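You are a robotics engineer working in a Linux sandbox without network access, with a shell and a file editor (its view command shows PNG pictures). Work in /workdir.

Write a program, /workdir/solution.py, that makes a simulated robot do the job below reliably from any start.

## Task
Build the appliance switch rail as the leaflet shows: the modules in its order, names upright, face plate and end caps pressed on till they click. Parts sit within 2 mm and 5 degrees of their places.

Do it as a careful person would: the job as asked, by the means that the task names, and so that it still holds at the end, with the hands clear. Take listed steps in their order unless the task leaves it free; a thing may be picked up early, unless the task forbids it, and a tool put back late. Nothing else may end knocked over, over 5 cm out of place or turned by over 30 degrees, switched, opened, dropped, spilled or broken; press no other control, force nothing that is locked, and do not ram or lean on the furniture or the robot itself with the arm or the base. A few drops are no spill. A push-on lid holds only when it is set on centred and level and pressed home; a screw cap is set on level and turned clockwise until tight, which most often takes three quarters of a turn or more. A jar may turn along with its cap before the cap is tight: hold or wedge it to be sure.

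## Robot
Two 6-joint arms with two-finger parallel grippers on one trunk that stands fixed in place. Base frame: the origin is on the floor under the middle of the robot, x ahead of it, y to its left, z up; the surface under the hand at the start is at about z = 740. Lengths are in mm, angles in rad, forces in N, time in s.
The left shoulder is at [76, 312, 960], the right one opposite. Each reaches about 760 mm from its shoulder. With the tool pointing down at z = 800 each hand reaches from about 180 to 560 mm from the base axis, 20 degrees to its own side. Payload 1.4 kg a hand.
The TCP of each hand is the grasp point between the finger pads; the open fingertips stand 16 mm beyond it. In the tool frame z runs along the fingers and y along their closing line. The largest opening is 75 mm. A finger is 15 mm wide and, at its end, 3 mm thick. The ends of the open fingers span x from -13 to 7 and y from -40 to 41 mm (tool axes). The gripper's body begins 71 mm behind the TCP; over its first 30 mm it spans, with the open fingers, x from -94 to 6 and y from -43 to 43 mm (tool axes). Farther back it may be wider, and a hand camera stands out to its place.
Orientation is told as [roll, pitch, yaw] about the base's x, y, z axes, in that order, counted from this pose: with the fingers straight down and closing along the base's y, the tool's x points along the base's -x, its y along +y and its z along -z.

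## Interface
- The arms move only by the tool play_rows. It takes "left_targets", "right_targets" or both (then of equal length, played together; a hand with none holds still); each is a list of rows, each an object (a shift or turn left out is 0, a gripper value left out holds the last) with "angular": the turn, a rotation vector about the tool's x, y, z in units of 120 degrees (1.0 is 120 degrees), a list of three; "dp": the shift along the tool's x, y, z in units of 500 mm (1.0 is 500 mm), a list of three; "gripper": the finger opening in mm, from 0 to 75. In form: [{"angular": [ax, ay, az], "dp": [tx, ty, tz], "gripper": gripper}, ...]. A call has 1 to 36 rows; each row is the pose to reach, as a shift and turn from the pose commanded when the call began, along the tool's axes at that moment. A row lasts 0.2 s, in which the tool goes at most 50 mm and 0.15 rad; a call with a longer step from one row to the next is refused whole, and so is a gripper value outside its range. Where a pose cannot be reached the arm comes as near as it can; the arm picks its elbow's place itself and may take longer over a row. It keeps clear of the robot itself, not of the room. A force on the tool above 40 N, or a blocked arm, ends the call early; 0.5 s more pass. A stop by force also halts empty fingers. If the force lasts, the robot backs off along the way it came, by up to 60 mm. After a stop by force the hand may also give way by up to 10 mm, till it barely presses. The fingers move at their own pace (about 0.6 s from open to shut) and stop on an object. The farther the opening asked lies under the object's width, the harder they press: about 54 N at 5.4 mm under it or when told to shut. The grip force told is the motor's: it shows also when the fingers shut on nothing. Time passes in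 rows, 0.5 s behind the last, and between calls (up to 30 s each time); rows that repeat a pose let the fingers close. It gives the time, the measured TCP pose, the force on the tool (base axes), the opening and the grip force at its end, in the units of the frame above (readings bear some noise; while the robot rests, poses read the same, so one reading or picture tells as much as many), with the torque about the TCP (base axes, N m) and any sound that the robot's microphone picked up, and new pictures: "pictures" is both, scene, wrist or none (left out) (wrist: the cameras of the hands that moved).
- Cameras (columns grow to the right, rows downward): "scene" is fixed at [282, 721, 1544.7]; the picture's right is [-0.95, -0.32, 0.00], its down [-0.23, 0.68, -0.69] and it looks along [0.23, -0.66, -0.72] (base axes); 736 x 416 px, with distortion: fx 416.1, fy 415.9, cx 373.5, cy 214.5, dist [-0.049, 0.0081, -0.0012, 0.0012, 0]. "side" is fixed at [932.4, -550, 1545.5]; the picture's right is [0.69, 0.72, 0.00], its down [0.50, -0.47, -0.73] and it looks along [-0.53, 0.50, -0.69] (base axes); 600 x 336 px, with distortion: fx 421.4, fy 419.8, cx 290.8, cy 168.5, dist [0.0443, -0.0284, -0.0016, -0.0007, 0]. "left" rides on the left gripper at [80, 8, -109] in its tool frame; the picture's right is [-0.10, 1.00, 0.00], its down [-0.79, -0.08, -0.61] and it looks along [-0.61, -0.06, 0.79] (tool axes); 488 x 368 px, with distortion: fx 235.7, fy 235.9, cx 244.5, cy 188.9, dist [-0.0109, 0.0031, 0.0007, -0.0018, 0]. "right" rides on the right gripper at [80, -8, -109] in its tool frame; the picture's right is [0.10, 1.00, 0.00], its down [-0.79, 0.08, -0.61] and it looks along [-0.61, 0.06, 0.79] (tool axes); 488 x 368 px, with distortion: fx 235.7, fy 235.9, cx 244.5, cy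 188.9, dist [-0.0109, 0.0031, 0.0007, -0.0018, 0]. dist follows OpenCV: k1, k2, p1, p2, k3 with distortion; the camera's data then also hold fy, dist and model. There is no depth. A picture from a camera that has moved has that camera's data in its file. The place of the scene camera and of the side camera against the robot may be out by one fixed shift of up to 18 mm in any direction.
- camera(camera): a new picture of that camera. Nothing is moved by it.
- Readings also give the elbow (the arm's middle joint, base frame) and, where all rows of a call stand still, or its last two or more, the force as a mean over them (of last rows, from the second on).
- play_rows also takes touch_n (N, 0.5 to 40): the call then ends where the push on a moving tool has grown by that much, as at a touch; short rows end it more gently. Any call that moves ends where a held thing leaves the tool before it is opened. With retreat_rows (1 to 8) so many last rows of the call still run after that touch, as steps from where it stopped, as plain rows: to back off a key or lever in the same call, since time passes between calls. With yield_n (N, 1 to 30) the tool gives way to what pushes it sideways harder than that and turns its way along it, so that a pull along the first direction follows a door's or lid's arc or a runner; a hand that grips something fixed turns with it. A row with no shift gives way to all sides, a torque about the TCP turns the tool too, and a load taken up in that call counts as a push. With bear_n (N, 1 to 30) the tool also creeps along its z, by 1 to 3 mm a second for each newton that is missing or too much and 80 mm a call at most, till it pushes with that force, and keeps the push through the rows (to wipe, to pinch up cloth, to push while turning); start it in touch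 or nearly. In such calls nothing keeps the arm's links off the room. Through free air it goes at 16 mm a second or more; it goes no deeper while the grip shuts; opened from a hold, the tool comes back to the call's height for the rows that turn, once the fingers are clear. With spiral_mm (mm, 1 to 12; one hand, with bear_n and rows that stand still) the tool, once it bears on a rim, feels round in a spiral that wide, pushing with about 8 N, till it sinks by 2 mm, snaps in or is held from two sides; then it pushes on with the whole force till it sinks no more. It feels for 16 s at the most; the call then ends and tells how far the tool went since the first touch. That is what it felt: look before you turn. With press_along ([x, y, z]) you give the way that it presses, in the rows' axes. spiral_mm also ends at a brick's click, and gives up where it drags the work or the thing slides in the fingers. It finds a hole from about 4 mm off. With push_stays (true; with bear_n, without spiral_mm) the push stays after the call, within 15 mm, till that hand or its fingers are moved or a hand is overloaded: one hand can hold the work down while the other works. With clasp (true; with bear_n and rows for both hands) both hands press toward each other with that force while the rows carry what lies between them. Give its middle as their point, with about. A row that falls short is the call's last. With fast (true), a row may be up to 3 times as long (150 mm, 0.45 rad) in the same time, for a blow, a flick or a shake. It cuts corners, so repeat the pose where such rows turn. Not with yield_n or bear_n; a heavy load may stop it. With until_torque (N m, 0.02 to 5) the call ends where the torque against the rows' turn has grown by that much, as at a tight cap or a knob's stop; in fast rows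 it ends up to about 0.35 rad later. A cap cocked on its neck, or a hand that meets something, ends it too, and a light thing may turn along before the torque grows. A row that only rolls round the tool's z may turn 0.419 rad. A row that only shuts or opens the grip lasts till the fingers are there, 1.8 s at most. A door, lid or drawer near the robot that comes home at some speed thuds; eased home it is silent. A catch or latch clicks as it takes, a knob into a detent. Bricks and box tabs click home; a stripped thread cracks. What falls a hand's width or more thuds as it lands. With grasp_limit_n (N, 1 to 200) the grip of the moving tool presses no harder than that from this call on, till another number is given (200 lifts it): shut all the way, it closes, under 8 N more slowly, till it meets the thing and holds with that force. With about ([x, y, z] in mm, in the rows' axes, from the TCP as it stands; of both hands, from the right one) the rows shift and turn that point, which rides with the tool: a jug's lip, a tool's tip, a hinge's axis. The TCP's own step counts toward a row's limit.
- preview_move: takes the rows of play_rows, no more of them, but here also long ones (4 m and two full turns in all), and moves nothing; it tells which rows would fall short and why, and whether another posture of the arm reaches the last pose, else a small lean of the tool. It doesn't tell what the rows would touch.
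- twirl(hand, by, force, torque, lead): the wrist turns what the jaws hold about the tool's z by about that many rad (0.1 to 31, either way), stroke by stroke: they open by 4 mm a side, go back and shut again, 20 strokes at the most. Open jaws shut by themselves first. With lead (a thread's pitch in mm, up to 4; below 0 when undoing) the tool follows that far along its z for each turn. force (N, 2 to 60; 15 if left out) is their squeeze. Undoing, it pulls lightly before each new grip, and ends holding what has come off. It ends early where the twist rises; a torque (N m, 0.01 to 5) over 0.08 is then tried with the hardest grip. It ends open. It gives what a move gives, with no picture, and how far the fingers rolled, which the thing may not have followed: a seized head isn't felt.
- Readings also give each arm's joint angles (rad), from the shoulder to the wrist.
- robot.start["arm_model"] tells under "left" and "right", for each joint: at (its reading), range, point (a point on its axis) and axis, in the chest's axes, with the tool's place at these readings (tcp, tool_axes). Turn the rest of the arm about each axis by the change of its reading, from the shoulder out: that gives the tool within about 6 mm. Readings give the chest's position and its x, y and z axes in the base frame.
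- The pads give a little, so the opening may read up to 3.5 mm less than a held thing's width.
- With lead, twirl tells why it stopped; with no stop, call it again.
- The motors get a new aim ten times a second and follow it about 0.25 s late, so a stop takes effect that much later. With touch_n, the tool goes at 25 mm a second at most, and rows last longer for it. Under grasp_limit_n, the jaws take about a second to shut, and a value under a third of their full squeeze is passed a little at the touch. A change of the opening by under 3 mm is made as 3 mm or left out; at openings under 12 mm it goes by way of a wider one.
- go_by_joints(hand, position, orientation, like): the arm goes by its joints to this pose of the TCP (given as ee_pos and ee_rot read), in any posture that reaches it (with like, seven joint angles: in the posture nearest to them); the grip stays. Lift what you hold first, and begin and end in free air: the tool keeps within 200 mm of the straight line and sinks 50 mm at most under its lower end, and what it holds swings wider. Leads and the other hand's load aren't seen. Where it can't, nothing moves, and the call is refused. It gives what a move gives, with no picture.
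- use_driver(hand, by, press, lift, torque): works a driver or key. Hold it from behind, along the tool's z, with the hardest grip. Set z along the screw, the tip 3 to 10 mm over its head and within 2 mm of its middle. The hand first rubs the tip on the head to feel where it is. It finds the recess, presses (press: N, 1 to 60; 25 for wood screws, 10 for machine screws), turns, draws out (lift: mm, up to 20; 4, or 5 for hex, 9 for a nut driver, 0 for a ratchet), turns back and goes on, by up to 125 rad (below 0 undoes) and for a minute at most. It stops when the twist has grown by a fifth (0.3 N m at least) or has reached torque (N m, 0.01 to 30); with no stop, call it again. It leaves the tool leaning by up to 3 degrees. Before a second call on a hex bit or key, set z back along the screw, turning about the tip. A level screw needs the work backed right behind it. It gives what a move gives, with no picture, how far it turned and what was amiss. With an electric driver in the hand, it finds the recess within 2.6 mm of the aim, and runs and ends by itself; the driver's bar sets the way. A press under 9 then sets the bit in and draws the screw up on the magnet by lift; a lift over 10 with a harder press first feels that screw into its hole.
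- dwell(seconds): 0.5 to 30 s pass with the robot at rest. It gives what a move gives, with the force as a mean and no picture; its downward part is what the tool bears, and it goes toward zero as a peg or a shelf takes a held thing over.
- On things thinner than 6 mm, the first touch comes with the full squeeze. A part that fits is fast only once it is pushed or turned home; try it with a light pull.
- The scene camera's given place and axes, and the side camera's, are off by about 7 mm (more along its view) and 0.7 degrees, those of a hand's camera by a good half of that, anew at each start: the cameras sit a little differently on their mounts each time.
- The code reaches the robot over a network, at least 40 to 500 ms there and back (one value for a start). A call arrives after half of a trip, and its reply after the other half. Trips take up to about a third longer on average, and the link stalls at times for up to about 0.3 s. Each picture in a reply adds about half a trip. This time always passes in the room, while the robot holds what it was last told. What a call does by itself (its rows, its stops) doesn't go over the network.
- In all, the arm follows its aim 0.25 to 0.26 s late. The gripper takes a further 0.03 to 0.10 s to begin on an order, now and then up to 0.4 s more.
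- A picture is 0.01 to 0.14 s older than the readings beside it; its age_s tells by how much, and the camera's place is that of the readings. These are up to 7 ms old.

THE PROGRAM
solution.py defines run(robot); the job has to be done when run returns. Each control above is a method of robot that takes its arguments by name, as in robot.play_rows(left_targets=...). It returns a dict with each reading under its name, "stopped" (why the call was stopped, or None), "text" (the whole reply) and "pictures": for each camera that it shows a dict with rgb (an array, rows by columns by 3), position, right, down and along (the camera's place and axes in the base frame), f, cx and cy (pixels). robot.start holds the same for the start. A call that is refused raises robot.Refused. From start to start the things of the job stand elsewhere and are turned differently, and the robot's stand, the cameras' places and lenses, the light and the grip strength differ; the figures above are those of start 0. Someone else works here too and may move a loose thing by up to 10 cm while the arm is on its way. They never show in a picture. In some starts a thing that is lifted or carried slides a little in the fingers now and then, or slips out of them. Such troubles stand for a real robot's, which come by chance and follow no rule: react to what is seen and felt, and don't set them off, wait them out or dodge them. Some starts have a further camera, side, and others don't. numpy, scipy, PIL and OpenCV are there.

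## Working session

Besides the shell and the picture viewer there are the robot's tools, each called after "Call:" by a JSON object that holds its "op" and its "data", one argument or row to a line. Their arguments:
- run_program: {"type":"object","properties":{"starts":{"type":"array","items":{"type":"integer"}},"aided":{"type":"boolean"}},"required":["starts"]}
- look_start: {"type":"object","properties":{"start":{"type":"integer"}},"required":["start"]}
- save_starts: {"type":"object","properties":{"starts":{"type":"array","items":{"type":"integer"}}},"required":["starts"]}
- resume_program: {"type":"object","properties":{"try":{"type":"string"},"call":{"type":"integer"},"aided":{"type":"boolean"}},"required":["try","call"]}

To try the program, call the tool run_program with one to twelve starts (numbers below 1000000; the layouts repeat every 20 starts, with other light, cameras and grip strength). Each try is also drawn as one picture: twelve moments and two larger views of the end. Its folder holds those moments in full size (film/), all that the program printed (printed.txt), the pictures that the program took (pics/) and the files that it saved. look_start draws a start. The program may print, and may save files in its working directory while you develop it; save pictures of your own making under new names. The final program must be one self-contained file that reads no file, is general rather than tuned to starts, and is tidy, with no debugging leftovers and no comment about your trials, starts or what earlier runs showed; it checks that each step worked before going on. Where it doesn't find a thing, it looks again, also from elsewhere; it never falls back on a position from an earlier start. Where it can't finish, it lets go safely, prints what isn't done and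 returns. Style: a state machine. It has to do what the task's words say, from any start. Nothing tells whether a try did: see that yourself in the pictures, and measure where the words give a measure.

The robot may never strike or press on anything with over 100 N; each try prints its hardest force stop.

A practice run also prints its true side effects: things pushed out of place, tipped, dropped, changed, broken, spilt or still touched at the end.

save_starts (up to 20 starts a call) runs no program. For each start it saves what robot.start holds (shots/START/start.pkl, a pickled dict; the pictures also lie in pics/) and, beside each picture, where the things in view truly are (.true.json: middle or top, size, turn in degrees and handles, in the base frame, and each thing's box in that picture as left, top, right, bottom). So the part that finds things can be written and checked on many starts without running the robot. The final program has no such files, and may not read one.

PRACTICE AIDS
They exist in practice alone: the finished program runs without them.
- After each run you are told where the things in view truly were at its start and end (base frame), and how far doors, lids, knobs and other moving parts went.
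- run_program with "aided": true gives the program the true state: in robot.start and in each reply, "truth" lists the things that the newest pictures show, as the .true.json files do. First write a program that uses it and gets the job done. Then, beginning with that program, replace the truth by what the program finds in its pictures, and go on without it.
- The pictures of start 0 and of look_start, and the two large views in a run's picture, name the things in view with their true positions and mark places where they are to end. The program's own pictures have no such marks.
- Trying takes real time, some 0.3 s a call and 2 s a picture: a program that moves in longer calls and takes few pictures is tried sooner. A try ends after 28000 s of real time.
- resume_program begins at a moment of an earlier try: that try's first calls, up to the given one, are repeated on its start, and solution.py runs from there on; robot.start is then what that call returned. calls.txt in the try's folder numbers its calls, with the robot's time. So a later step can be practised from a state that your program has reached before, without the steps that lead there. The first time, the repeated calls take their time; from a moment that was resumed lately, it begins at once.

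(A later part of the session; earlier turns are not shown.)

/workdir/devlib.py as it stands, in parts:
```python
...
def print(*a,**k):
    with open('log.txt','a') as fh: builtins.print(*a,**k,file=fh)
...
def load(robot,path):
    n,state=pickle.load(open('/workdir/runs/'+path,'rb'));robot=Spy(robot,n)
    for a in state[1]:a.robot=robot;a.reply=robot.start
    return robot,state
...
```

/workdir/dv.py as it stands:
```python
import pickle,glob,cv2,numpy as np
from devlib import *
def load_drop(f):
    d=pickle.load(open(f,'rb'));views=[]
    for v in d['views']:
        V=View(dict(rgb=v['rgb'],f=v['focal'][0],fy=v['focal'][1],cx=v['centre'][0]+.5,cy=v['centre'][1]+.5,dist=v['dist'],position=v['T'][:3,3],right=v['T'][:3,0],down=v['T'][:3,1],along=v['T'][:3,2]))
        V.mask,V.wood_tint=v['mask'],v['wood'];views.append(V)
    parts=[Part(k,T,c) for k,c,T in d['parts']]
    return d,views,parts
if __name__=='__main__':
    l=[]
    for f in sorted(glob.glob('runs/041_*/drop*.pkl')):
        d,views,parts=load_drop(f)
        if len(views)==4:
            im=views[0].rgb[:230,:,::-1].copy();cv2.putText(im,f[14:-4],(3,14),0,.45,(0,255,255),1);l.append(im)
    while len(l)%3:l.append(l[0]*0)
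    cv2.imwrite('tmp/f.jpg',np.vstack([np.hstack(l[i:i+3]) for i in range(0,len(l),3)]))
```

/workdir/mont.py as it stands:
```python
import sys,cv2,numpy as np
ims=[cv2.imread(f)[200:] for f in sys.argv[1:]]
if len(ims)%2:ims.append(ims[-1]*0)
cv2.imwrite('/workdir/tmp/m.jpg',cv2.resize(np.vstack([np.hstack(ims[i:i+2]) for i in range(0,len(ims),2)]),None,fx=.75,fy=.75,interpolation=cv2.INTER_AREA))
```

Call:
{"op": "run_program", "data": {
  "starts": [6060,6061],
  "aided": true
}}

```text
start 6060: the program ran to its end; ended at 404 s after 176 calls; force stops 0; side effects: none; picture: runs/058_start6060/film.png
truly, at the start (base frame, mm): module grid middle [571.0, 45.0, 768.0], turned -90.0 degrees; red hob module middle [493.0, -225.0, 774.0], turned -90.0 degrees; white fuse module middle [493.0, 250.0, 774.0], turned -90.0 degrees; blue fridge module middle [568.0, 415.0, 774.0], turned -90.0 degrees; white fuse module middle [493.0, 380.0, 774.0], turned -90.0 degrees; yellow hood module middle [493.0, 315.0, 774.0], turned -90.0 degrees; white fuse module middle [568.0, -325.0, 774.0], turned -90.0 degrees; green washer module middle [493.0, -160.0, 774.0], turned -90.0 degrees; white fuse module middle [493.0, -290.0, 774.0], turned -90.0 degrees; face plate middle [656.0, 45.0, 767.0], turned -90.0 degrees; end cap middle [493.0, 445.0, 766.0], turned -90.0 degrees; end cap middle [493.0, -355.0, 766.0], turned -90.0 degrees; aluminium trough middle [484.0, 56.0, 769.0], turned -90.0 degrees; switch kit board middle [568.0, 45.0, 751.0], turned -90.0 degrees
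truly, at the end (base frame, mm): module grid middle [571.0, 45.0, 768.0], turned -90.0 degrees; red hob module middle [493.0, -225.0, 774.0], turned -90.0 degrees; white fuse module middle [493.0, 250.0, 774.0], turned -90.0 degrees; blue fridge module middle [568.0, 415.0, 774.0], turned -90.0 degrees; white fuse module middle [493.0, 380.0, 774.0], turned -90.0 degrees; yellow hood module middle [493.0, 315.0, 774.0], turned -90.0 degrees; white fuse module middle [568.0, -325.0, 774.0], turned -90.0 degrees; green washer module middle [493.0, -160.0, 774.0], turned -90.0 degrees; white fuse module middle [493.0, -290.0, 774.0], turned -90.0 degrees; face plate middle [389.0, -124.0, 747.0], turned -90.0 degrees; end cap middle [493.0, 445.0, 766.0], turned -90.0 degrees; end cap middle [493.0, -355.0, 766.0], turned -90.0 degrees; aluminium trough middle [484.0, 56.0, 769.0], turned -90.0 degrees; switch kit board middle [568.0, 45.0, 751.0], turned -90.0 degrees
truly, parts that move: laser bracket slides from 0 (shut) to 160 (open) mm: -0 at the start, -0 to -0 on the way, -0 at the end
Setback: the face plate was flipped on purpose
Setback: the face plate was flipped on purpose

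start 6061: the program ran to its end; ended at 359 s after 165 calls; force stops 0; side effects: none; picture: runs/058_start6061/film.png
truly, at the start (base frame, mm): module grid middle [571.0, 45.0, 768.0], turned -90.0 degrees; red hob module middle [493.0, -225.0, 774.0], turned -90.0 degrees; white fuse module middle [493.0, 250.0, 774.0], turned -90.0 degrees; blue fridge module middle [568.0, 415.0, 774.0], turned -90.0 degrees; white fuse module middle [493.0, 380.0, 774.0], turned -90.0 degrees; yellow hood module middle [493.0, 315.0, 774.0], turned -90.0 degrees; white fuse module middle [568.0, -325.0, 774.0], turned -90.0 degrees; green washer module middle [493.0, -160.0, 774.0], turned -90.0 degrees; white fuse module middle [493.0, -290.0, 774.0], turned -90.0 degrees; face plate middle [656.0, 45.0, 767.0], turned -90.0 degrees; end cap middle [493.0, 445.0, 766.0], turned -90.0 degrees; end cap middle [493.0, -355.0, 766.0], turned -90.0 degrees
truly, at the end (base frame, mm): module grid middle [571.0, 45.0, 768.0], turned -90.0 degrees; red hob module middle [493.0, -225.0, 774.0], turned -90.0 degrees; white fuse module middle [493.0, 250.0, 774.0], turned -90.0 degrees; blue fridge module middle [568.0, 415.0, 774.0], turned -90.0 degrees; white fuse module middle [493.0, 380.0, 774.0], turned -90.0 degrees; yellow hood module middle [493.0, 315.0, 774.0], turned -90.0 degrees; white fuse module middle [568.0, -325.0, 774.0], turned -90.0 degrees; green washer module middle [493.0, -160.0, 774.0], turned -90.0 degrees; white fuse module middle [493.0, -290.0, 774.0], turned -90.0 degrees; face plate middle [391.0, -123.0, 747.0], turned -90.0 degrees; end cap middle [493.0, 445.0, 766.0], turned -90.0 degrees; end cap middle [493.0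, -355.0, 766.0], turned -90.0 degrees; aluminium trough middle [484.0, 55.0, 769.0], turned -90.0 degrees; switch kit board middle [568.0, 45.0, 751.0], turned -90.0 degrees; switch rail leaflet middle [813.0, -9.0, 873.0], turned -89.0 degrees
truly, parts that move: laser bracket slides from 0 (shut) to 160 (open) mm: -0 at the start, -0 to -0 on the way, -0 at the end
Setback: the face plate was flipped on purpose
Setback: the face plate was flipped on purpose
```

```bash
cd /workdir && cp final_v3.py solution.py; for d in runs/058*; do echo == $d; sed -n '/## put_aside/,$p' $d/log.txt | cut -c1-170 | head -90; done
```

```text
== runs/058_start6060
## put_aside call 27 t=51.3 grid
look 29 left corr [-1.3  1.5 -1.7  0.3 -0.3 -0.3] board:59/0.93 trough:370/0.94 grid:132/0.94 plate:543/0.92 cap:113/0.96 yellow:142/0.80 cpu 0.4
look 34 left corr [ 0.8 -1.9  0.3  0.   0.2  0.4] board:164/0.79 trough:371/0.85 grid:391/0.84 plate:623/0.98 cap:120/0.96 fuse:16/0.94 fuse:16/0.81 yellow:141/0.76 cpu 0
## choose call 34 t=None grid
   plan grid left merit 0.85 cost 0.000 at [571.7  45.1 760.   -0.   -0.1  -0.1]  cpu 0.0
look 36 left corr [ 0.1 -2.6  0.8 -0.7  0.9  0. ] board:126/0.97 trough:197/0.96 grid:304/0.99 plate:471/0.99 fuse:44/0.77 cpu 0.2
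look 38 left corr [ 0.7  0.4  0.1 -0.2  0.  -0.1] board:73/0.93 trough:116/0.83 grid:157/0.96 plate:515/0.90 fuse:17/0.18 cpu 0.1
look 41 left corr [ 0.7  0.5  0.4 -0.1 -0.1 -0.1] board:78/0.97 grid:81/1.00 plate:472/0.89 green:80/0.99 red:77/0.83 fuse:30/0.93 fuse:164/0.86 cpu 0.6
look 44 right corr [ 3.6  2.4 -2.5 -0.3  0.6  0.1] board:131/0.99 trough:423/0.94 grid:809/0.97 blue:156/0.80 fuse:65/0.88 fuse:146/0.82 yellow:147/0.90 plate:891/0.70 cp
look 46 right corr [-0.  -0.3  0.2 -0.   0.  -0.1] board:109/0.99 trough:407/0.95 grid:816/0.99 blue:154/0.86 fuse:24/0.96 fuse:147/0.88 yellow:71/0.86 plate:886/0.69 cpu
look 48 right corr [ 0.6 -0.2  0.6  0.2 -0.2 -0.1] board:97/0.98 trough:274/0.95 grid:636/0.99 blue:164/0.76 fuse:21/0.86 fuse:149/0.92 yellow:68/0.81 plate:886/0.63 cpu 
look 54 right corr [ 0.5 -3.4  0.3  0.2  0.4  0.1] board:81/0.91 trough:151/0.94 grid:141/0.83 plate:822/0.69 cpu 0.5
look 59 right corr [-0.5  0.   1.3  0.3  0.1 -0.2] board:177/0.99 trough:386/0.78 grid:199/0.91 fuse:26/0.96 fuse:73/0.86 yellow:38/0.87 plate:818/0.75 cpu 0.3
   TRUTH flipped ([317.0, -28.0, 747.0], 150.0, 180)
   believed [317.9 -26.1 740.8   0.1   0.  -29.7] 0.7518337408312958
## recover call 60 t=None grid
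   TROUBLE the face plate was flipped on purpose
## choose call 62 t=123.5 grid
## search call 62 t=123.5 grid
look 64 right corr [-0.5 -1.1 -1.1  0.  -0.4  0.3] board:306/0.96 trough:534/0.97 grid:481/0.83 cap:30/1.00 green:99/0.97 blue:44/0.73 red:162/0.92 fuse:163/0.90 fuse:159
   missing [] gland 1 [('trough', [484.0, 45.0, 753.0, -0.0], 0.98), ('grid', [571.0, 46.0, 760.0, -0.0], 0.84), ('end cap', [493.0, -356.0, 754.0, -0.0], 1.0), ('end cap
## choose call 64 t=None grid
   plan face plate left merit 0.85 cost 0.000 at [316.9 -28.  740.7   0.3  -0.3 -29.6] [316.9 -28.  740.7   0.3  -0.3 -29.6] cpu 0.1
## pick call 64 t=None grid
look 67 left corr [ 2.1 -1.6  1.7  0.2  1.   0. ] board:84/0.98 plate:638/0.97 cpu 0.2
look 69 left corr [ 0.9  0.3 -0.5 -0.1  0.1  0. ] board:40/0.78 plate:694/0.93 cpu 0.2
look 71 left corr [ 0.1 -0.3  0.3 -0.   0.   0. ] board:22/1.00 plate:673/0.90 cpu 0.2
look 73 left corr [ 0.2  0.1 -0.1  0.  -0.  -0. ] board:36/1.00 plate:678/0.91 cpu 0.2
## turn_over call 74 t=148.8 grid
look 77 left corr [-3.   1.2 -1.4 -0.1 -0.8 -0. ] board:77/0.96 grid:57/1.00 green:61/0.98 red:53/0.83 fuse:165/0.87 plate:624/0.73 cpu 0.5
look 80 right corr [ 0.9  1.6 -1.3 -0.2  0.4 -0.2] board:129/0.98 trough:394/0.92 grid:761/0.99 blue:165/0.81 fuse:68/0.91 fuse:146/0.90 yellow:146/0.90 plate:649/0.82 cp
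look 82 right corr [-0.2 -0.3 -0.2  0.2 -0.1  0.1] board:107/0.98 trough:293/0.89 grid:612/0.99 cap:16/0.94 blue:164/0.77 fuse:58/0.91 fuse:147/0.91 yellow:145/0.93 plate
## put_aside call 86 t=179.7 grid
look 88 right corr [-0.3  0.4 -1.  -0.5  0.1  0. ] board:98/0.89 trough:108/0.94 grid:424/0.85 green:120/0.88 plate:599/0.80 cpu 0.6
look 93 right corr [ 0.6 -0.2  0.4  0.1  0.1  0.1] board:182/0.88 trough:193/0.84 grid:322/0.98 green:157/0.90 red:24/0.83 plate:617/0.93 cpu 0.3
## choose call 93 t=None grid
   plan grid left merit 0.85 cost 0.000 at [571.5  45.5 760.4   0.    0.    0. ]  cpu 0.1
   TRUTH righted ([390.0, -125.0, 747.0], -1.0, 0)
look 96 right corr [-0.8  0.5  0.5  0.   0.2 -0. ] board:181/0.90 trough:325/0.86 grid:399/0.95 green:58/0.84 plate:474/0.90 cpu 0.2
look 98 right corr [ 1.2 -0.9 -0.4 -0.  -0.1  0.1] board:127/0.94 trough:134/0.94 grid:265/0.91 green:29/0.97 plate:519/0.76 cpu 0.2
look 100 right corr [-0.2  0.3  0.1  0.  -0.1 -0.1] board:112/0.93 trough:130/0.92 grid:247/0.90 green:23/1.00 plate:525/0.74 cpu 0.2
look 103 right corr [-0.2  0.3  0.4  0.1 -0.1 -0.1] board:98/0.99 trough:126/1.00 grid:428/1.00 blue:99/0.79 fuse:50/0.86 plate:474/0.83 cpu 0.5
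look 106 left corr [ 1.5 -1.7  0.5 -0.1  0.1 -0.1] board:84/1.00 trough:141/0.99 grid:339/1.00 cap:53/0.68 green:163/0.94 red:158/0.92 fuse:148/0.96 fuse:163/0.83 plate:8
look 108 left corr [-0.5 -0.2  0.2 -0.  -0.2  0.1] board:80/1.00 trough:149/0.99 grid:353/1.00 cap:43/0.67 green:163/0.97 red:156/0.92 fuse:149/0.89 fuse:163/0.85 plate:8
look 110 left corr [ 1.2 -0.4  0.2 -0.2  0.1 -0. ] board:69/0.99 trough:41/1.00 grid:203/1.00 cap:48/0.73 green:134/0.94 red:159/0.92 fuse:149/0.91 fuse:163/0.89 plate:87
look 112 left corr [-0.5 -0.1 -0.4 -0.  -0.   0. ] board:71/0.99 trough:23/1.00 grid:187/1.00 cap:39/0.74 green:122/0.95 red:159/0.91 fuse:143/0.92 fuse:163/0.90 plate:85
look 114 left corr [ 0.3 -0.1  0.1 -0.  -0.1 -0. ] board:68/0.99 trough:53/1.00 grid:216/1.00 cap:49/0.76 green:138/0.96 red:159/0.90 fuse:149/0.94 fuse:163/0.84 plate:86
look 120 left corr [-1.6  0.9  0.4  0.3  0.2  0.1] board:52/1.00 trough:159/0.96 plate:805/0.85 cpu 0.5
look 125 left corr [ 0.3  0.6  0.5 -0.4  0.4 -0.1] board:63/1.00 trough:171/0.98 plate:832/0.81 cpu 0.2
   TRUTH flipped ([335.0, 10.0, 747.0], 177.0, 180)
   believed [335.    8.8 741.   -0.1   0.   -2.7] 0.8100961538461539
## recover call 126 t=None grid
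   TROUBLE the face plate was flipped on purpose
## choose call 128 t=256.9 grid
## search call 128 t=256.9 grid
look 131 right corr [-0.4 -0.9  1.9  0.2 -0.2 -0.1] board:301/0.96 trough:451/1.00 grid:554/0.81 green:163/0.93 blue:133/0.83 red:163/0.91 fuse:106/0.92 fuse:71/0.86 fuse
look 134 left corr [ 0.4  0.3 -1.5  0.3 -0.5  0.1] board:295/0.99 trough:473/1.00 grid:505/0.79 green:163/0.97 blue:141/0.82 red:164/0.95 fuse:82/0.94 fuse:128/0.78 fuse:
look 137 right corr [-0.   0.2 -1.8 -0.3 -0.   0.1] board:309/0.94 trough:577/0.97 grid:373/0.87 cap:120/0.93 green:50/0.88 red:128/0.90 fuse:162/0.89 fuse:153/0.84 fuse:
look 139 right corr [-0.1 -0.3  1.6  0.2  0.  -0. ] board:296/0.96 trough:438/1.00 grid:559/0.83 green:163/0.98 blue:133/0.83 red:163/0.95 fuse:103/0.95 fuse:73/0.86 fuse
look 142 left corr [-1.2 -1.4  1.   0.1 -0.  -0.2] board:127/0.94 trough:321/0.94 grid:658/0.99 cpu 0.2
look 145 right corr [-1.7  1.2 -0.2 -0.3  0.2  0.2] board:143/0.80 trough:379/0.90 grid:738/0.98 cpu 0.2
   missing [] gland 1 [('trough', [484.0, 45.0, 753.0, -0.0], 0.9), ('grid', [571.0, 45.0, 760.0, 0.0], 0.98), ('end cap', [492.0, -356.0, 755.0, -0.0], 0.0), ('end cap',
## choose call 145 t=None grid
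   plan face plate left merit 0.85 cost 0.000 at [335.1  10.4 742.4  -0.1  -1.5  -2.7] [335.1  10.4 742.4  -0.1  -1.5  -2.7] cpu 0.1
## pick call 145 t=None grid
look 148 left corr [ 1.1  0.8 -0.1 -0.1  0.3  0. ] board:72/0.96 trough:188/0.99 green:45/0.87 plate:644/0.82 cpu 0.5
look 150 left corr [ 0.5  0.8 -0.  -0.   0.   0. ] board:39/0.97 trough:109/1.00 plate:695/0.87 cpu 0.2
look 152 left corr [-0.  -0.1  0.3  0.   0.   0. ] board:39/0.95 trough:103/0.99 plate:674/0.88 cpu 0.2
look 154 left corr [ 0.   0.1 -0.2 -0.1 -0.  -0.1] board:37/0.92 trough:80/1.00 plate:690/0.90 cpu 0.2
look 156 left corr [ 0.4 -0.   0.5  0.   0.1  0. ] board:38/0.97 trough:97/0.98 plate:687/0.89 cpu 0.2
## turn_over call 157 t=361.4 grid
look 159 left corr [-0.6 -0.5 -0.6 -0.2 -0.1  0.1] board:78/0.97 grid:54/1.00 green:67/0.97 red:70/0.87 fuse:19/0.95 fuse:165/0.90 plate:632/0.69 cpu 0.5
look 162 right corr [ 1.7 -0.1 -0.7  0.2  0.  -0.3] board:121/0.97 trough:406/0.95 grid:798/0.98 blue:156/0.83 fuse:37/0.92 fuse:147/0.88 yellow:86/0.83 plate:651/0.77 cp
look 164 right corr [-0.2 -0.3  0.1  0.1 -0.   0. ] board:101/0.95 trough:301/0.91 grid:636/0.98 blue:164/0.82 fuse:41/0.85 fuse:148/0.86 yellow:93/0.87 plate:649/0.87 cp
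## put_aside call 168 t=388.5 grid
look 170 right corr [ 0.2 -0.4 -1.2 -0.2  0.   0.1] board:108/0.91 trough:102/0.94 grid:418/0.88 green:122/0.89 plate:600/0.84 cpu 0.5
look 175 right corr [-0.1  0.3  0.1  0.1  0.   0. ] board:178/0.92 trough:190/0.86 grid:337/0.98 green:154/0.89 red:25/0.84 plate:617/0.92 cpu 0.2
## choose call 175 t=None grid
   plan grid left merit 0.85 cost 0.000 at [571.5  45.4 760.4   0.    0.    0. ]  cpu 0.1
   TRUTH righted ([389.0, -124.0, 747.0], 0.0, 0)
ENOUGH
== runs/058_start6061
## put_aside call 25 t=45.5 grid
look 27 left corr [-3.2  0.6  4.9  0.4 -0.2 -0.2] board:72/0.94 trough:303/0.90 grid:96/0.88 plate:508/0.98 cap:120/0.98 yellow:139/0.81 cpu 0.5
look 32 left corr [ 1.6 -0.4  1.7 -0.1  0.1  0.2] board:160/0.97 trough:340/0.79 grid:361/0.85 plate:596/0.99 cap:120/0.97 yellow:140/0.89 fuse:16/1.00 cpu 0.2
## choose call 32 t=None grid
   plan grid left merit 0.85 cost 0.000 at [572.   44.8 759.9  -0.1   0.   -0.2]  cpu 0.0
look 34 left corr [ 4.8  5.5 -4.5 -0.6  0.8  0.2] board:160/0.97 trough:243/0.98 grid:431/0.88 plate:486/0.98 fuse:81/0.68 cpu 0.2
look 36 left corr [-0.1  0.1 -0.  -0.  -0.  -0. ] board:131/0.93 trough:175/0.98 grid:327/0.93 plate:488/0.93 fuse:51/0.59 cpu 0.3
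look 38 left corr [-0.1  0.3 -0.2 -0.1 -0.  -0.1] board:87/0.87 trough:139/0.98 grid:234/0.91 plate:514/0.88 fuse:23/0.48 cpu 0.1
look 41 left corr [ 0.7 -0.3  1.2 -0.1 -0.2 -0.3] board:82/0.96 grid:129/1.00 plate:469/0.87 green:106/0.96 red:90/0.90 fuse:38/0.95 fuse:164/0.91 cpu 0.7
look 44 right corr [ 3.   2.6 -2.3 -0.3  0.4 -0. ] board:127/0.96 trough:426/0.95 grid:783/0.97 yellow:147/0.88 fuse:73/0.92 blue:157/0.76 fuse:147/0.83 plate:880/0.74 cp
look 46 right corr [ 0.  -0.3  0.  -0.  -0.  -0.1] board:111/0.97 trough:415/0.96 grid:772/0.97 yellow:122/0.86 fuse:44/0.86 blue:155/0.77 fuse:148/0.86 plate:872/0.70 cp
look 48 right corr [ 1.4 -0.6  1.2  0.2 -0.2 -0.1] board:89/0.98 trough:272/0.97 grid:606/0.99 yellow:110/0.90 fuse:41/0.85 blue:161/0.73 fuse:156/0.83 plate:866/0.65 cpu
look 50 right corr [-1.   0.3 -0.3 -0.1 -0.  -0. ] board:88/0.99 trough:270/0.97 grid:600/0.98 yellow:106/0.90 fuse:41/0.98 blue:160/0.76 fuse:148/0.86 plate:859/0.70 cpu
look 56 right corr [-1.3  5.4  2.9  0.   0.8 -0.1] board:53/0.89 trough:193/0.85 plate:803/0.66 cpu 0.5
look 61 right corr [-1.5 -0.2  1.6  0.3  0.3 -0. ] board:127/0.93 trough:200/0.89 grid:43/1.00 plate:811/0.72 cpu 0.2
   TRUTH flipped ([356.0, 104.0, 748.0], 177.0, 178)
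   believed [356.2 102.6 740.8   0.1   0.   -2.7] 0.7225647348951911
## recover call 62 t=None grid
   TROUBLE the face plate was flipped on purpose
## choose call 64 t=115.3 grid
## search call 64 t=115.3 grid
look 67 left corr [-0.4  1.1  0.8  0.1 -0.1  0.3] board:293/0.96 trough:475/0.99 grid:515/0.78 green:163/0.94 red:162/0.96 yellow:162/0.93 fuse:163/0.87 blue:139/0.88 fus
look 69 left corr [-0.4 -0.2  0.   0.  -0.  -0.1] board:298/0.98 trough:562/0.97 grid:318/0.84 cap:120/0.95 green:105/0.93 yellow:44/0.86 fuse:163/0.94 blue:75/0.93 fuse:
look 72 right corr [-0.9 -3.6 -1.   0.1 -0.6  0. ] board:293/0.96 trough:425/0.99 grid:555/0.80 green:162/0.90 red:163/0.86 yellow:164/0.92 fuse:90/0.87 fuse:103/0.82 blu
look 75 left corr [ 0.1  0.3 -0.4  0.  -0.1  0.1] board:294/0.98 trough:463/1.00 grid:524/0.78 green:163/0.94 red:162/0.93 yellow:162/0.96 fuse:163/0.88 fuse:23/1.00 blue
look 77 left corr [-0.2 -0.2  0.1 -0.1  0.1 -0.1] board:163/0.92 trough:384/0.97 grid:587/0.99 fuse:57/1.00 cpu 0.2
look 80 right corr [-2.7  2.5  1.7 -0.3  0.   0.1] board:171/0.74 trough:339/0.84 grid:738/0.99 yellow:26/0.73 fuse:36/0.81 cpu 0.2
   missing [] gland 1 [('trough', [484.0, 44.0, 753.0, -0.0], 0.84), ('grid', [571.0, 44.0, 760.0, -0.0], 0.99), ('end cap', [493.0, 445.0, 754.0, 1.0], 0.0), ('end cap',
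## choose call 80 t=None grid
   plan face plate left merit 0.85 cost 0.000 at [355.6 103.1 742.3  -0.5   0.5  -3.2] [355.6 103.1 742.3  -0.5   0.5  -3.2] cpu 0.1
## pick call 80 t=None grid
look 83 left corr [ 1.3 -0.1 -1.2  0.1  0.3  0. ] board:82/0.98 trough:239/1.00 grid:120/0.99 plate:641/0.87 cpu 0.5
look 85 left corr [-0.8 -0.6  0.4  0.   0.1  0.1] board:44/0.93 trough:107/1.00 grid:52/0.83 plate:696/0.88 cpu 0.2
look 87 left corr [ 0.4  0.3 -0.2 -0.  -0.  -0. ] board:45/0.98 trough:126/1.00 grid:58/0.97 plate:675/0.86 cpu 0.2
## turn_over call 88 t=206.2 grid
look 90 left corr [-0.3 -0.2  0.6 -0.2 -0.2 -0.2] board:81/0.98 grid:113/0.99 green:97/0.98 red:75/0.92 fuse:29/0.97 fuse:164/0.88 plate:622/0.76 cpu 0.5
look 93 right corr [ 1.5 -0.  -1.1  0.2  0.2 -0.1] board:129/0.96 trough:431/0.95 grid:786/0.98 yellow:147/0.94 fuse:75/0.89 blue:156/0.76 fuse:148/0.85 plate:647/0.83 cp
look 95 right corr [-0.1 -0.3 -0.1  0.1  0.   0. ] board:106/0.99 trough:348/0.98 grid:686/0.98 yellow:148/0.91 fuse:55/0.87 blue:164/0.81 fuse:149/0.91 plate:645/0.83 cp
## put_aside call 99 t=231.7 grid
look 101 right corr [-1.8 -0.3 -1.6 -0.1 -0.2  0.1] board:80/0.79 trough:100/0.94 grid:388/0.92 green:122/0.90 plate:600/0.77 cpu 0.6
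look 106 right corr [0.6 0.2 0.4 0.1 0.  0.1] board:165/0.92 trough:148/0.89 grid:327/0.97 green:162/0.90 red:23/0.78 plate:609/0.95 cpu 0.3
## choose call 106 t=None grid
   plan grid left merit 0.85 cost 0.000 at [571.4  44.4 760.4  -0.    0.1  -0. ]  cpu 0.1
   TRUTH righted ([390.0, -124.0, 747.0], 0.0, 0)
look 109 right corr [-1.   0.1  0.8 -0.   0.1 -0.1] board:156/0.90 trough:252/0.93 grid:370/0.96 green:44/0.89 plate:463/0.93 cpu 0.2
look 111 right corr [ 0.9 -0.5 -0.3 -0.  -0.   0.2] board:88/0.84 trough:128/0.80 grid:223/0.92 green:32/0.94 plate:519/0.83 cpu 0.2
look 113 right corr [-0.6 -0.2  0.2 -0.   0.  -0.1] board:74/0.85 trough:124/0.89 grid:170/0.93 green:25/1.00 plate:520/0.77 cpu 0.2
look 115 right corr [ 0.1  0.2  0.   0.   0.  -0. ] board:79/0.84 trough:125/0.82 grid:197/0.92 green:23/1.00 plate:516/0.80 cpu 0.2
look 118 right corr [ 1.2  1.1  0.2 -0.  -0.1 -0. ] board:95/0.97 trough:152/0.98 grid:477/0.99 blue:130/0.75 fuse:61/0.93 plate:467/0.83 cpu 0.5
look 121 left corr [ 0.4 -0.8  0.2 -0.1 -0.  -0.1] board:110/1.00 trough:222/0.99 grid:439/0.99 cap:71/0.58 green:163/0.94 red:157/0.91 fuse:148/0.95 fuse:164/0.88 plate:
look 123 left corr [-0.7  0.2 -0.4 -0.   0.  -0.1] board:90/1.00 trough:106/1.00 grid:302/0.99 cap:63/0.65 green:163/0.98 red:160/0.93 fuse:149/0.96 fuse:164/0.87 plate:8
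look 129 left corr [ 1.6  1.8  0.5 -0.  -0.   0.1] board:62/0.85 trough:178/0.97 grid:213/0.85 plate:810/0.88 cpu 0.5
look 134 left corr [-0.2 -0.7  1.  -0.   0.4  0.1] board:125/0.98 trough:160/1.00 grid:219/0.93 red:24/1.00 plate:826/0.91 cpu 0.2
   TRUTH flipped ([339.0, 42.0, 747.0], 191.0, 180)
   believed [339.   40.3 740.6  -0.1  -0.   11.2] 0.9116222760290557
## recover call 135 t=None grid
   TROUBLE the face plate was flipped on purpose
## choose call 137 t=299.2 grid
## search call 137 t=299.2 grid
look 139 left corr [-0.8  0.1 -0.2  0.1 -0.4  0.2] board:296/0.98 trough:438/1.00 grid:568/0.81 cap:18/0.72 green:161/0.88 red:163/0.94 yellow:163/0.97 fuse:162/0.92 blue
look 141 left corr [-0.2 -0.4  0.   0.  -0.1 -0.2] board:296/0.96 trough:566/0.98 grid:433/0.79 cap:59/1.00 green:157/0.94 red:107/0.95 yellow:163/0.91 fuse:163/0.87 blue
   missing [] gland 1 [('trough', [484.0, 44.0, 753.0, -0.0], 0.98), ('grid', [571.0, 44.0, 760.0, 0.0], 0.81), ('end cap', [493.0, 445.0, 754.0, 1.0], 1.0), ('end cap', 
## choose call 141 t=None grid
   plan face plate left merit 0.85 cost 0.000 at [338.7  40.4 740.9  -0.2  -0.2  11. ] [338.7  40.4 740.9  -0.2  -0.2  11. ] cpu 0.1
## pick call 141 t=None grid
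look 143 left corr [ 1.3  0.8 -1.1  0.   0.6  0.1] board:139/1.00 trough:185/0.94 grid:145/0.99 red:16/1.00 fuse:26/0.88 plate:642/0.91 cpu 0.2
look 145 left corr [ 0.3  0.6 -0.1 -0.1  0.1  0.1] board:63/1.00 trough:106/0.89 grid:35/1.00 plate:688/0.86 cpu 0.2
## turn_over call 146 t=319.6 grid
look 148 left corr [-1.4 -1.2 -0.3 -0.  -0.4 -0.2] board:81/0.98 grid:116/1.00 green:102/1.00 red:92/0.89 fuse:41/0.95 fuse:164/0.83 plate:624/0.77 cpu 0.5
look 151 right corr [ 0.3 -0.3  0.1  0.   0.1 -0.1] board:117/0.97 trough:406/0.95 grid:770/0.97 yellow:146/0.90 fuse:55/0.96 blue:155/0.79 fuse:148/0.86 plate:645/0.84 c
look 153 right corr [-0.2 -0.2 -0.1  0.1 -0.   0. ] board:101/0.99 trough:325/0.98 grid:655/0.98 yellow:133/0.89 fuse:51/0.94 blue:161/0.79 fuse:150/0.85 plate:644/0.82 c
## put_aside call 157 t=344.9 grid
look 159 right corr [-2.1  0.  -0.5 -0.2 -0.1  0. ] board:69/0.83 trough:101/0.91 grid:362/0.93 green:122/0.87 plate:601/0.76 cpu 0.5
look 164 right corr [ 1.1 -0.4 -0.4  0.2  0.   0.1] board:186/0.91 trough:250/0.72 grid:322/0.97 green:161/0.89 red:20/0.80 plate:606/0.95 cpu 0.2
## choose call 164 t=None grid
   plan grid left merit 0.85 cost 0.000 at [571.3  44.4 760.4   0.    0.1   0. ]  cpu 0.1
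   TRUTH righted ([391.0, -123.0, 747.0], 0.0, 0)
ENOUGH
```

```bash
cd /workdir && cd runs/058_start6060 && python ../../mont.py o046.jpg o059.jpg o067.jpg o077.jpg o082.jpg o148.jpg; cd /workdir; python - <<'E'
import glob,pickle
for f in sorted(glob.glob('runs/*/drop*.pkl')):
    d=pickle.load(open(f,'rb'))
    if d['missing'][0][0]=='plate':print(f[5:],len(d['views']),[(t['centre'],t['yaw']+90,t['tilt']) for t in d['truth'] or []])
E
cat dv2.py | head -40
```

```text
041_start2000/drop01.pkl 4 [([617.0, 61.0, 775.0], 0.0, 18)]
041_start2001/drop01.pkl 1 [([649.0, 48.0, 767.0], -1.0, 0)]
041_start2001/drop02.pkl 1 [([641.0, 52.0, 767.0], -2.0, 0)]
041_start2001/drop03.pkl 3 [([638.0, 52.0, 767.0], -2.0, 0)]
041_start2001/drop04.pkl 4 [([609.0, 69.0, 775.0], -3.0, 18)]
041_start2005/drop01.pkl 1 [([650.0, 46.0, 767.0], -1.0, 0)]
041_start2005/drop02.pkl 4 [([527.0, 126.0, 793.0], 0.0, 23)]
041_start2006/drop01.pkl 4 [([617.0, 68.0, 775.0], 0.0, 18)]
041_start2007/drop01.pkl 4 [([627.0, 61.0, 767.0], 0.0, 0)]
042_start2000/drop01.pkl 6 [([578.0, 100.0, 776.0], 1.0, 15)]
042_start2005/drop01.pkl 6 [([627.0, 63.0, 767.0], -1.0, 0)]
042_start2006/drop01.pkl 6 [([591.0, 86.0, 775.0], 0.0, 18)]
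042_start2008/drop01.pkl 6 [([547.0, 131.0, 774.0], -5.0, 145)]
042_start2009/drop01.pkl 6 [([500.0, 138.0, 789.0], 0.0, 7)]
043_start2000/drop01.pkl 6 [([621.0, 61.0, 767.0], 0.0, 0)]
043_start2001/drop01.pkl 6 [([603.0, 86.0, 775.0], 0.0, 18)]
043_start2003/drop01.pkl 6 [([548.0, 104.0, 772.0], -1.0, 29)]
043_start2005/drop01.pkl 6 [([565.0, 101.0, 777.0], 1.0, 15)]
043_start2006/drop01.pkl 6 [([629.0, 60.0, 767.0], 0.0, 0)]
043_start2009/drop01.pkl 6 [([545.0, 134.0, 777.0], -3.0, 134)]
044_start2011/drop01.pkl 6 [([400.0, 72.0, 747.0], 0.0, 180)]
044_start2012/drop02.pkl 6 [([387.0, 116.0, 747.0], 4.0, 180)]
044_start2013/drop01.pkl 1 [([411.0, 175.0, 747.0], 0.0, 0)]
044_start2013/drop02.pkl 6 [([406.0, 103.0, 747.0], 1.0, 180)]
044_start2014/drop01.pkl 6 [([403.0, 50.0, 747.0], -1.0, 180)]
044_start2015/drop01.pkl 6 [([404.0, 104.0, 747.0], -3.0, 180)]
045_start2011/drop01.pkl 6 [([484.0, 48.0, 806.0], 0.0, 0)]
045_start2011/drop02.pkl 6 [([480.0, 46.0, 801.0], 0.0, 19)]
046_start2013/drop01.pkl 6 [([478.0, 46.0, 801.0], 0.0, 19)]
046_start2013/drop02.pkl 6 [([480.0, 45.0, 801.0], 0.0, 19)]
047_start2015/drop01.pkl 6 [([477.0, 45.0, 801.0], 0.0, 20)]
047_start2015/drop02.pkl 6 [([479.0, 45.0, 801.0], 0.0, 19)]
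from dv import *
l=[]
for f in sorted(glob.glob('runs/042_*/drop*.pkl')):
    d,views,parts=load_drop(f)
    print(f,len(views),d['missing'],[(t['name'],t['centre'],t['yaw'],t['tilt']) for t in d['truth'] or []])
    if len(views)>=6:
        row=[views[k].rgb[:260,:,::-1].copy() for k in (0,4,5)]
        cv2.putText(row[0],f[14:-4],(3,14),0,.45,(0,255,255),1);l.append(np.hstack(row))
cv2.imwrite('tmp/f.jpg',np.vstack(l))
```

View /workdir/tmp/m.jpg

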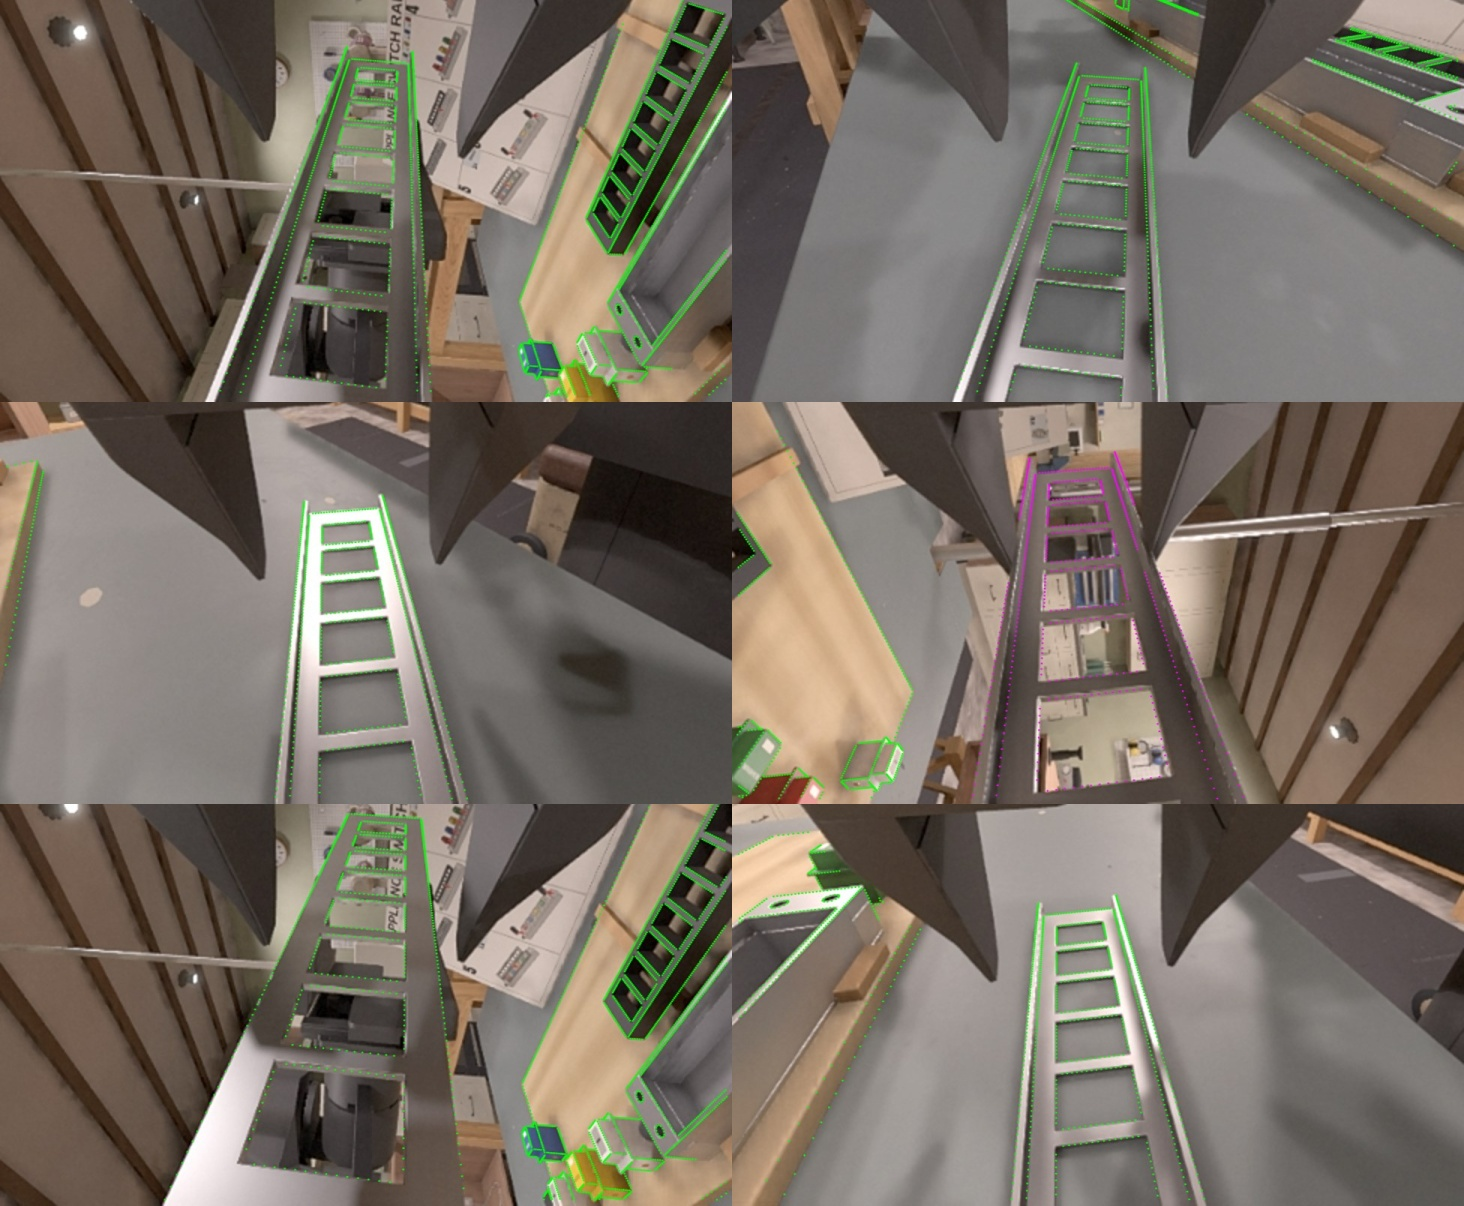

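```bash
cd /workdir && ls src && wc -l src/* rail.py final_v3.py && cmp solution.py final_v3.py && echo same && diff final_v3.py rail.py
```

```text
a_geom.py
b_kit.py
c_view.py
d_belief.py
e_arm.py
f_find.py
g_plan.py
h_hand.py
i_job.py
   101 src/a_geom.py
   179 src/b_kit.py
   269 src/c_view.py
   184 src/d_belief.py
   246 src/e_arm.py
   255 src/f_find.py
   158 src/g_plan.py
   240 src/h_hand.py
   432 src/i_job.py
  2064 rail.py
  1988 final_v3.py
  6116 total
same
115a116,118
> # A part's form is its kind, unless it has fallen over. The face plate may land with its skirts up.
> OVERTURNED, OVERTURN = "overturned", shift(z=PLATE_HIGH) @ turn(X, 180)
> KINDS = {OVERTURNED: "plate", **dict.fromkeys(FALLEN, "module")}
119c122
<     """Edge points with their directions and face normals, and boxes that block the view."""
---
>     """Edge points with their directions and face normals, and boxes that block the view.
121,122c124,128
<     def __init__(self, spacing=2.0):
<         self.spacing = spacing
---
>     It is searched for by the outline of its top, or else of a face at the given height.
>     """
> 
>     def __init__(self, spacing=2.0, face=None):
>         self.spacing, self.face = spacing, face
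170c176
<         self.centre = (self.low + self.high) / 2
---
>         self.centre, self.face = (self.low + self.high) / 2, self.face or self.high[2]
204c210
<     plate = Shape()
---
>     plate, overturned = Shape(), Shape(face=2)
206,208c212,217
<     plate.rim(27, 125, 0, up=-1, ends=False)
<     for s in (1, -1):
<         plate.box((s * 25, s * 27), (-125, 125), (0, PLATE_HIGH))
---
>     overturned.ladder(25, 125, 0, 2, 15.7, 11.15)
>     overturned.rim(27, 125, PLATE_HIGH, ends=False)
>     for shape in (plate, overturned):
>         shape.rim(27, 125, 0, up=-1, ends=False)
>         for s in (1, -1):
>             shape.box((s * 25, s * 27), (-125, 125), (0, PLATE_HIGH))
227c236
<     shapes = dict(board=board, trough=trough, grid=grid, plate=plate, module=module, cap=cap)
---
>     shapes = dict(board=board, trough=trough, grid=grid, plate=plate, overturned=overturned, module=module, cap=cap)
250c259
<         self.kind = "module" if form in FALLEN else form
---
>         self.kind = KINDS.get(form, form)
1022c1031
<     top = (shape.normals[..., 2].max(1) > 0.9) & (shape.points[:, 2] > shape.high[2] - 7)
---
>     top = (shape.normals[..., 2].max(1) > 0.9) & (np.abs(shape.points[:, 2] - shape.face) < 7)
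1077c1086
<     for T in likely_places(view, SHAPES[form], plane, half, 10 if form in LONG else 60):
---
>     for T in likely_places(view, SHAPES[form], plane, half, 10 if KINDS.get(form, form) in LONG else 60):
1093a1103,1106
> def flat_forms(kind):
>     return [kind, OVERTURNED] if kind == "plate" else [kind]
> 
> 
1096,1098c1109,1111
<     shape, found = SHAPES[kind], []
<     wide = np.diag(np.r_[5, 4, 6, np.radians([3, 9, 1.5])] ** 2)
<     for view, height in product(views[-2:], (5, 17, 29, 41)):
---
>     found, wide = [], np.diag(np.r_[5, 4, 6, np.radians([3, 9, 1.5])] ** 2)
>     for form, view, height in product(flat_forms(kind), views[-2:], (5, 17, 29, 41)):
>         shape = SHAPES[form]
1100c1113
<             part = Part(kind, T @ about(shape.high * Z, turn(Y, lean)), colour)
---
>             part = Part(form, T @ about(shape.face * Z, turn(Y, lean)), colour)
1236a1250,1251
> PASSING = {OVERTURNED: ((0, -25, 4.5), -90, (20, 12, 27), 54, 70),
>            "plate": ((0, 25, 5), -90, (20,), 54, 75)}
1297c1312
<     """A part, how to grip it, and in which pose to put it down if it can't go straight to its seat."""
---
>     """A part, how to grip it, and in which pose to put it down if it can't go straight to its seat.
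1299,1300c1314,1318
<     def __init__(self, merit, part, grasp, spot=None):
<         self.merit, self.part, self.grasp, self.spot = merit, part, grasp, spot
---
>     If the other hand is to take the part over, onward is that hand's plan.
>     """
> 
>     def __init__(self, merit, part, grasp, spot=None, onward=None):
>         self.merit, self.part, self.grasp, self.spot, self.onward = merit, part, grasp, spot, onward
1359a1378,1392
> def meeting(arm):
>     """The pose in which the face plate changes hands: on edge before the chest, its z toward this arm."""
>     return pose((430, -arm.sign * PLATE_HIGH / 2, 1020), np.c_[-Z, -arm.sign * X, arm.sign * Y])
> 
> 
> def turning_plans(part, arms, others, board):
>     """Ways to pass an overturned face plate to the other hand, which then puts it down the right way up."""
>     for (giver, taker), spot in product(permutations(arms), free_spots(part, others, board)):
>         for first, second in product(grasps(PASSING, OVERTURNED, [giver]), grasps(PASSING, "plate", [taker])):
>             ease = min(first.ease(part.T), second.ease(spot))
>             if ease > STRAIGHTEST_ELBOW and first.free(part.T, others) and second.free(spot, others):
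>                 onward = Plan(ease, Part("plate", meeting(taker), part.colour), second, spot)
>                 yield Plan(ease - first.cost, part, first, part.T, onward)
> 
> 
1382a1416,1421
> def park(arm):
>     rest = shift(330, 330 * arm.sign, 960) @ pointing(0, 0)
>     if gap(arm.tool, rest)[0] > 40:
>         travel(arm, rest, 900)
> 
> 
1497a1537,1561
> def withdraw(arm):
>     """Opens the hand wide, draws it back along its fingers and parks it."""
>     arm.grip(75)
>     arm.move(arm.tool @ shift(z=-60), pace=14)
>     arm.settle()
>     park(arm)
> 
> 
> def take_over(giver, plan):
>     """Lets the plan's hand grip, from the far side, the face plate that the giver holds out."""
>     arm, part = plan.grasp.arm, plan.part
>     part.T = giver.held.world @ OVERTURN
>     arm.belief.enter(part, spread6(5, 5, 1.5, 1.5))
>     try:
>         arm.move(part.T @ plan.grasp.T @ shift(z=-70), grip=plan.grasp.opening)
>         home_in(arm, lambda: part.T @ plan.grasp.T @ shift(z=-35), 3.0, part)
>         take(arm, part, plan.grasp)
>     except Trouble as trouble:
>         arm.belief.forget(part)
>         withdraw(arm)
>         raise Trouble(f"the {part.name} didn't change hands") from trouble
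>     arm.belief.forget(giver.held)
>     giver.held = None
> 
> 
1605,1606c1669,1670
<     press and tick_off; at last inspect. From choose, search looks for a part that is missing, and put_aside
<     stands a picked part within better reach or rolls a fallen module toward upright.
---
>     press and tick_off; at last inspect. From choose, search looks for a part that is missing. From pick, put_aside
>     stands the part within better reach or rolls a fallen module toward upright, and turn_over rights the face plate.
1647a1712,1718
>     @property
>     def deliver(self):
>         """The state that deals with the part in the hand."""
>         if self.plan.onward:
>             return self.turn_over
>         return self.fit if self.plan.spot is None else self.put_aside
> 
1654,1658d1724
<     def park(self, arm):
<         rest = shift(330, 330 * arm.sign, 960) @ pointing(0, 0)
<         if gap(arm.tool, rest)[0] > 40:
<             travel(arm, rest, 900)
< 
1662c1728
<             self.park(self.arm)
---
>             park(self.arm)
1682c1748,1749
<             for view, height in product(views, {rack, 0, TABLE_Z - BOARD_Z} if astray else [rack]):
---
>             ways = product(flat_forms(kind), {rack, 0, TABLE_Z - BOARD_Z}) if astray else [(kind, rack)]
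>             for view, (form, height) in product(views, ways):
1684c1751
<                 for part in candidates(view, kind, self.board.T @ shift(x, y, height), half, self.others(), high):
---
>                 for part in candidates(view, form, self.board.T @ shift(x, y, height), half, self.others(), high):
1759,1761c1826,1828
<         """The next move that helps to stand a fallen module up; after setbacks, other grasps get their turn."""
<         setting = self.arms, self.obstacles(part), self.board
<         plans = [*rolling_plans(part, *setting), *fetching_plans(part, *setting)]
---
>         """The next move that helps to right a fallen part; after setbacks, other grasps get their turn."""
>         planners = [turning_plans] if part.form == OVERTURNED else [rolling_plans, fetching_plans]
>         plans = [plan for planner in planners for plan in planner(part, self.arms, self.obstacles(part), self.board)]
1779c1846
<                     self.park(self.use(arm))
---
>                     park(self.use(arm))
1866c1933
<             return self.fit if self.plan.spot is None else self.put_aside
---
>             return self.deliver
1868c1935
<             if part.form in FALLEN:
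---
>             if part.form != part.kind:
1893c1960,1969
<         return self.fit if self.plan.spot is None else self.put_aside
---
>         return self.deliver
> 
>     def turn_over(self):
>         giver, onward = self.arm, self.plan.onward
>         bring(giver, meeting(giver))
>         take_over(giver, onward)
>         self.plan = onward
>         withdraw(giver)
>         self.use(onward.grasp.arm)
>         return self.put_aside
1949c2025
<         self.park(self.arm)
---
>         park(self.arm)
1980c2056
<                 self.park(arm)
---
>                 park(arm)
```

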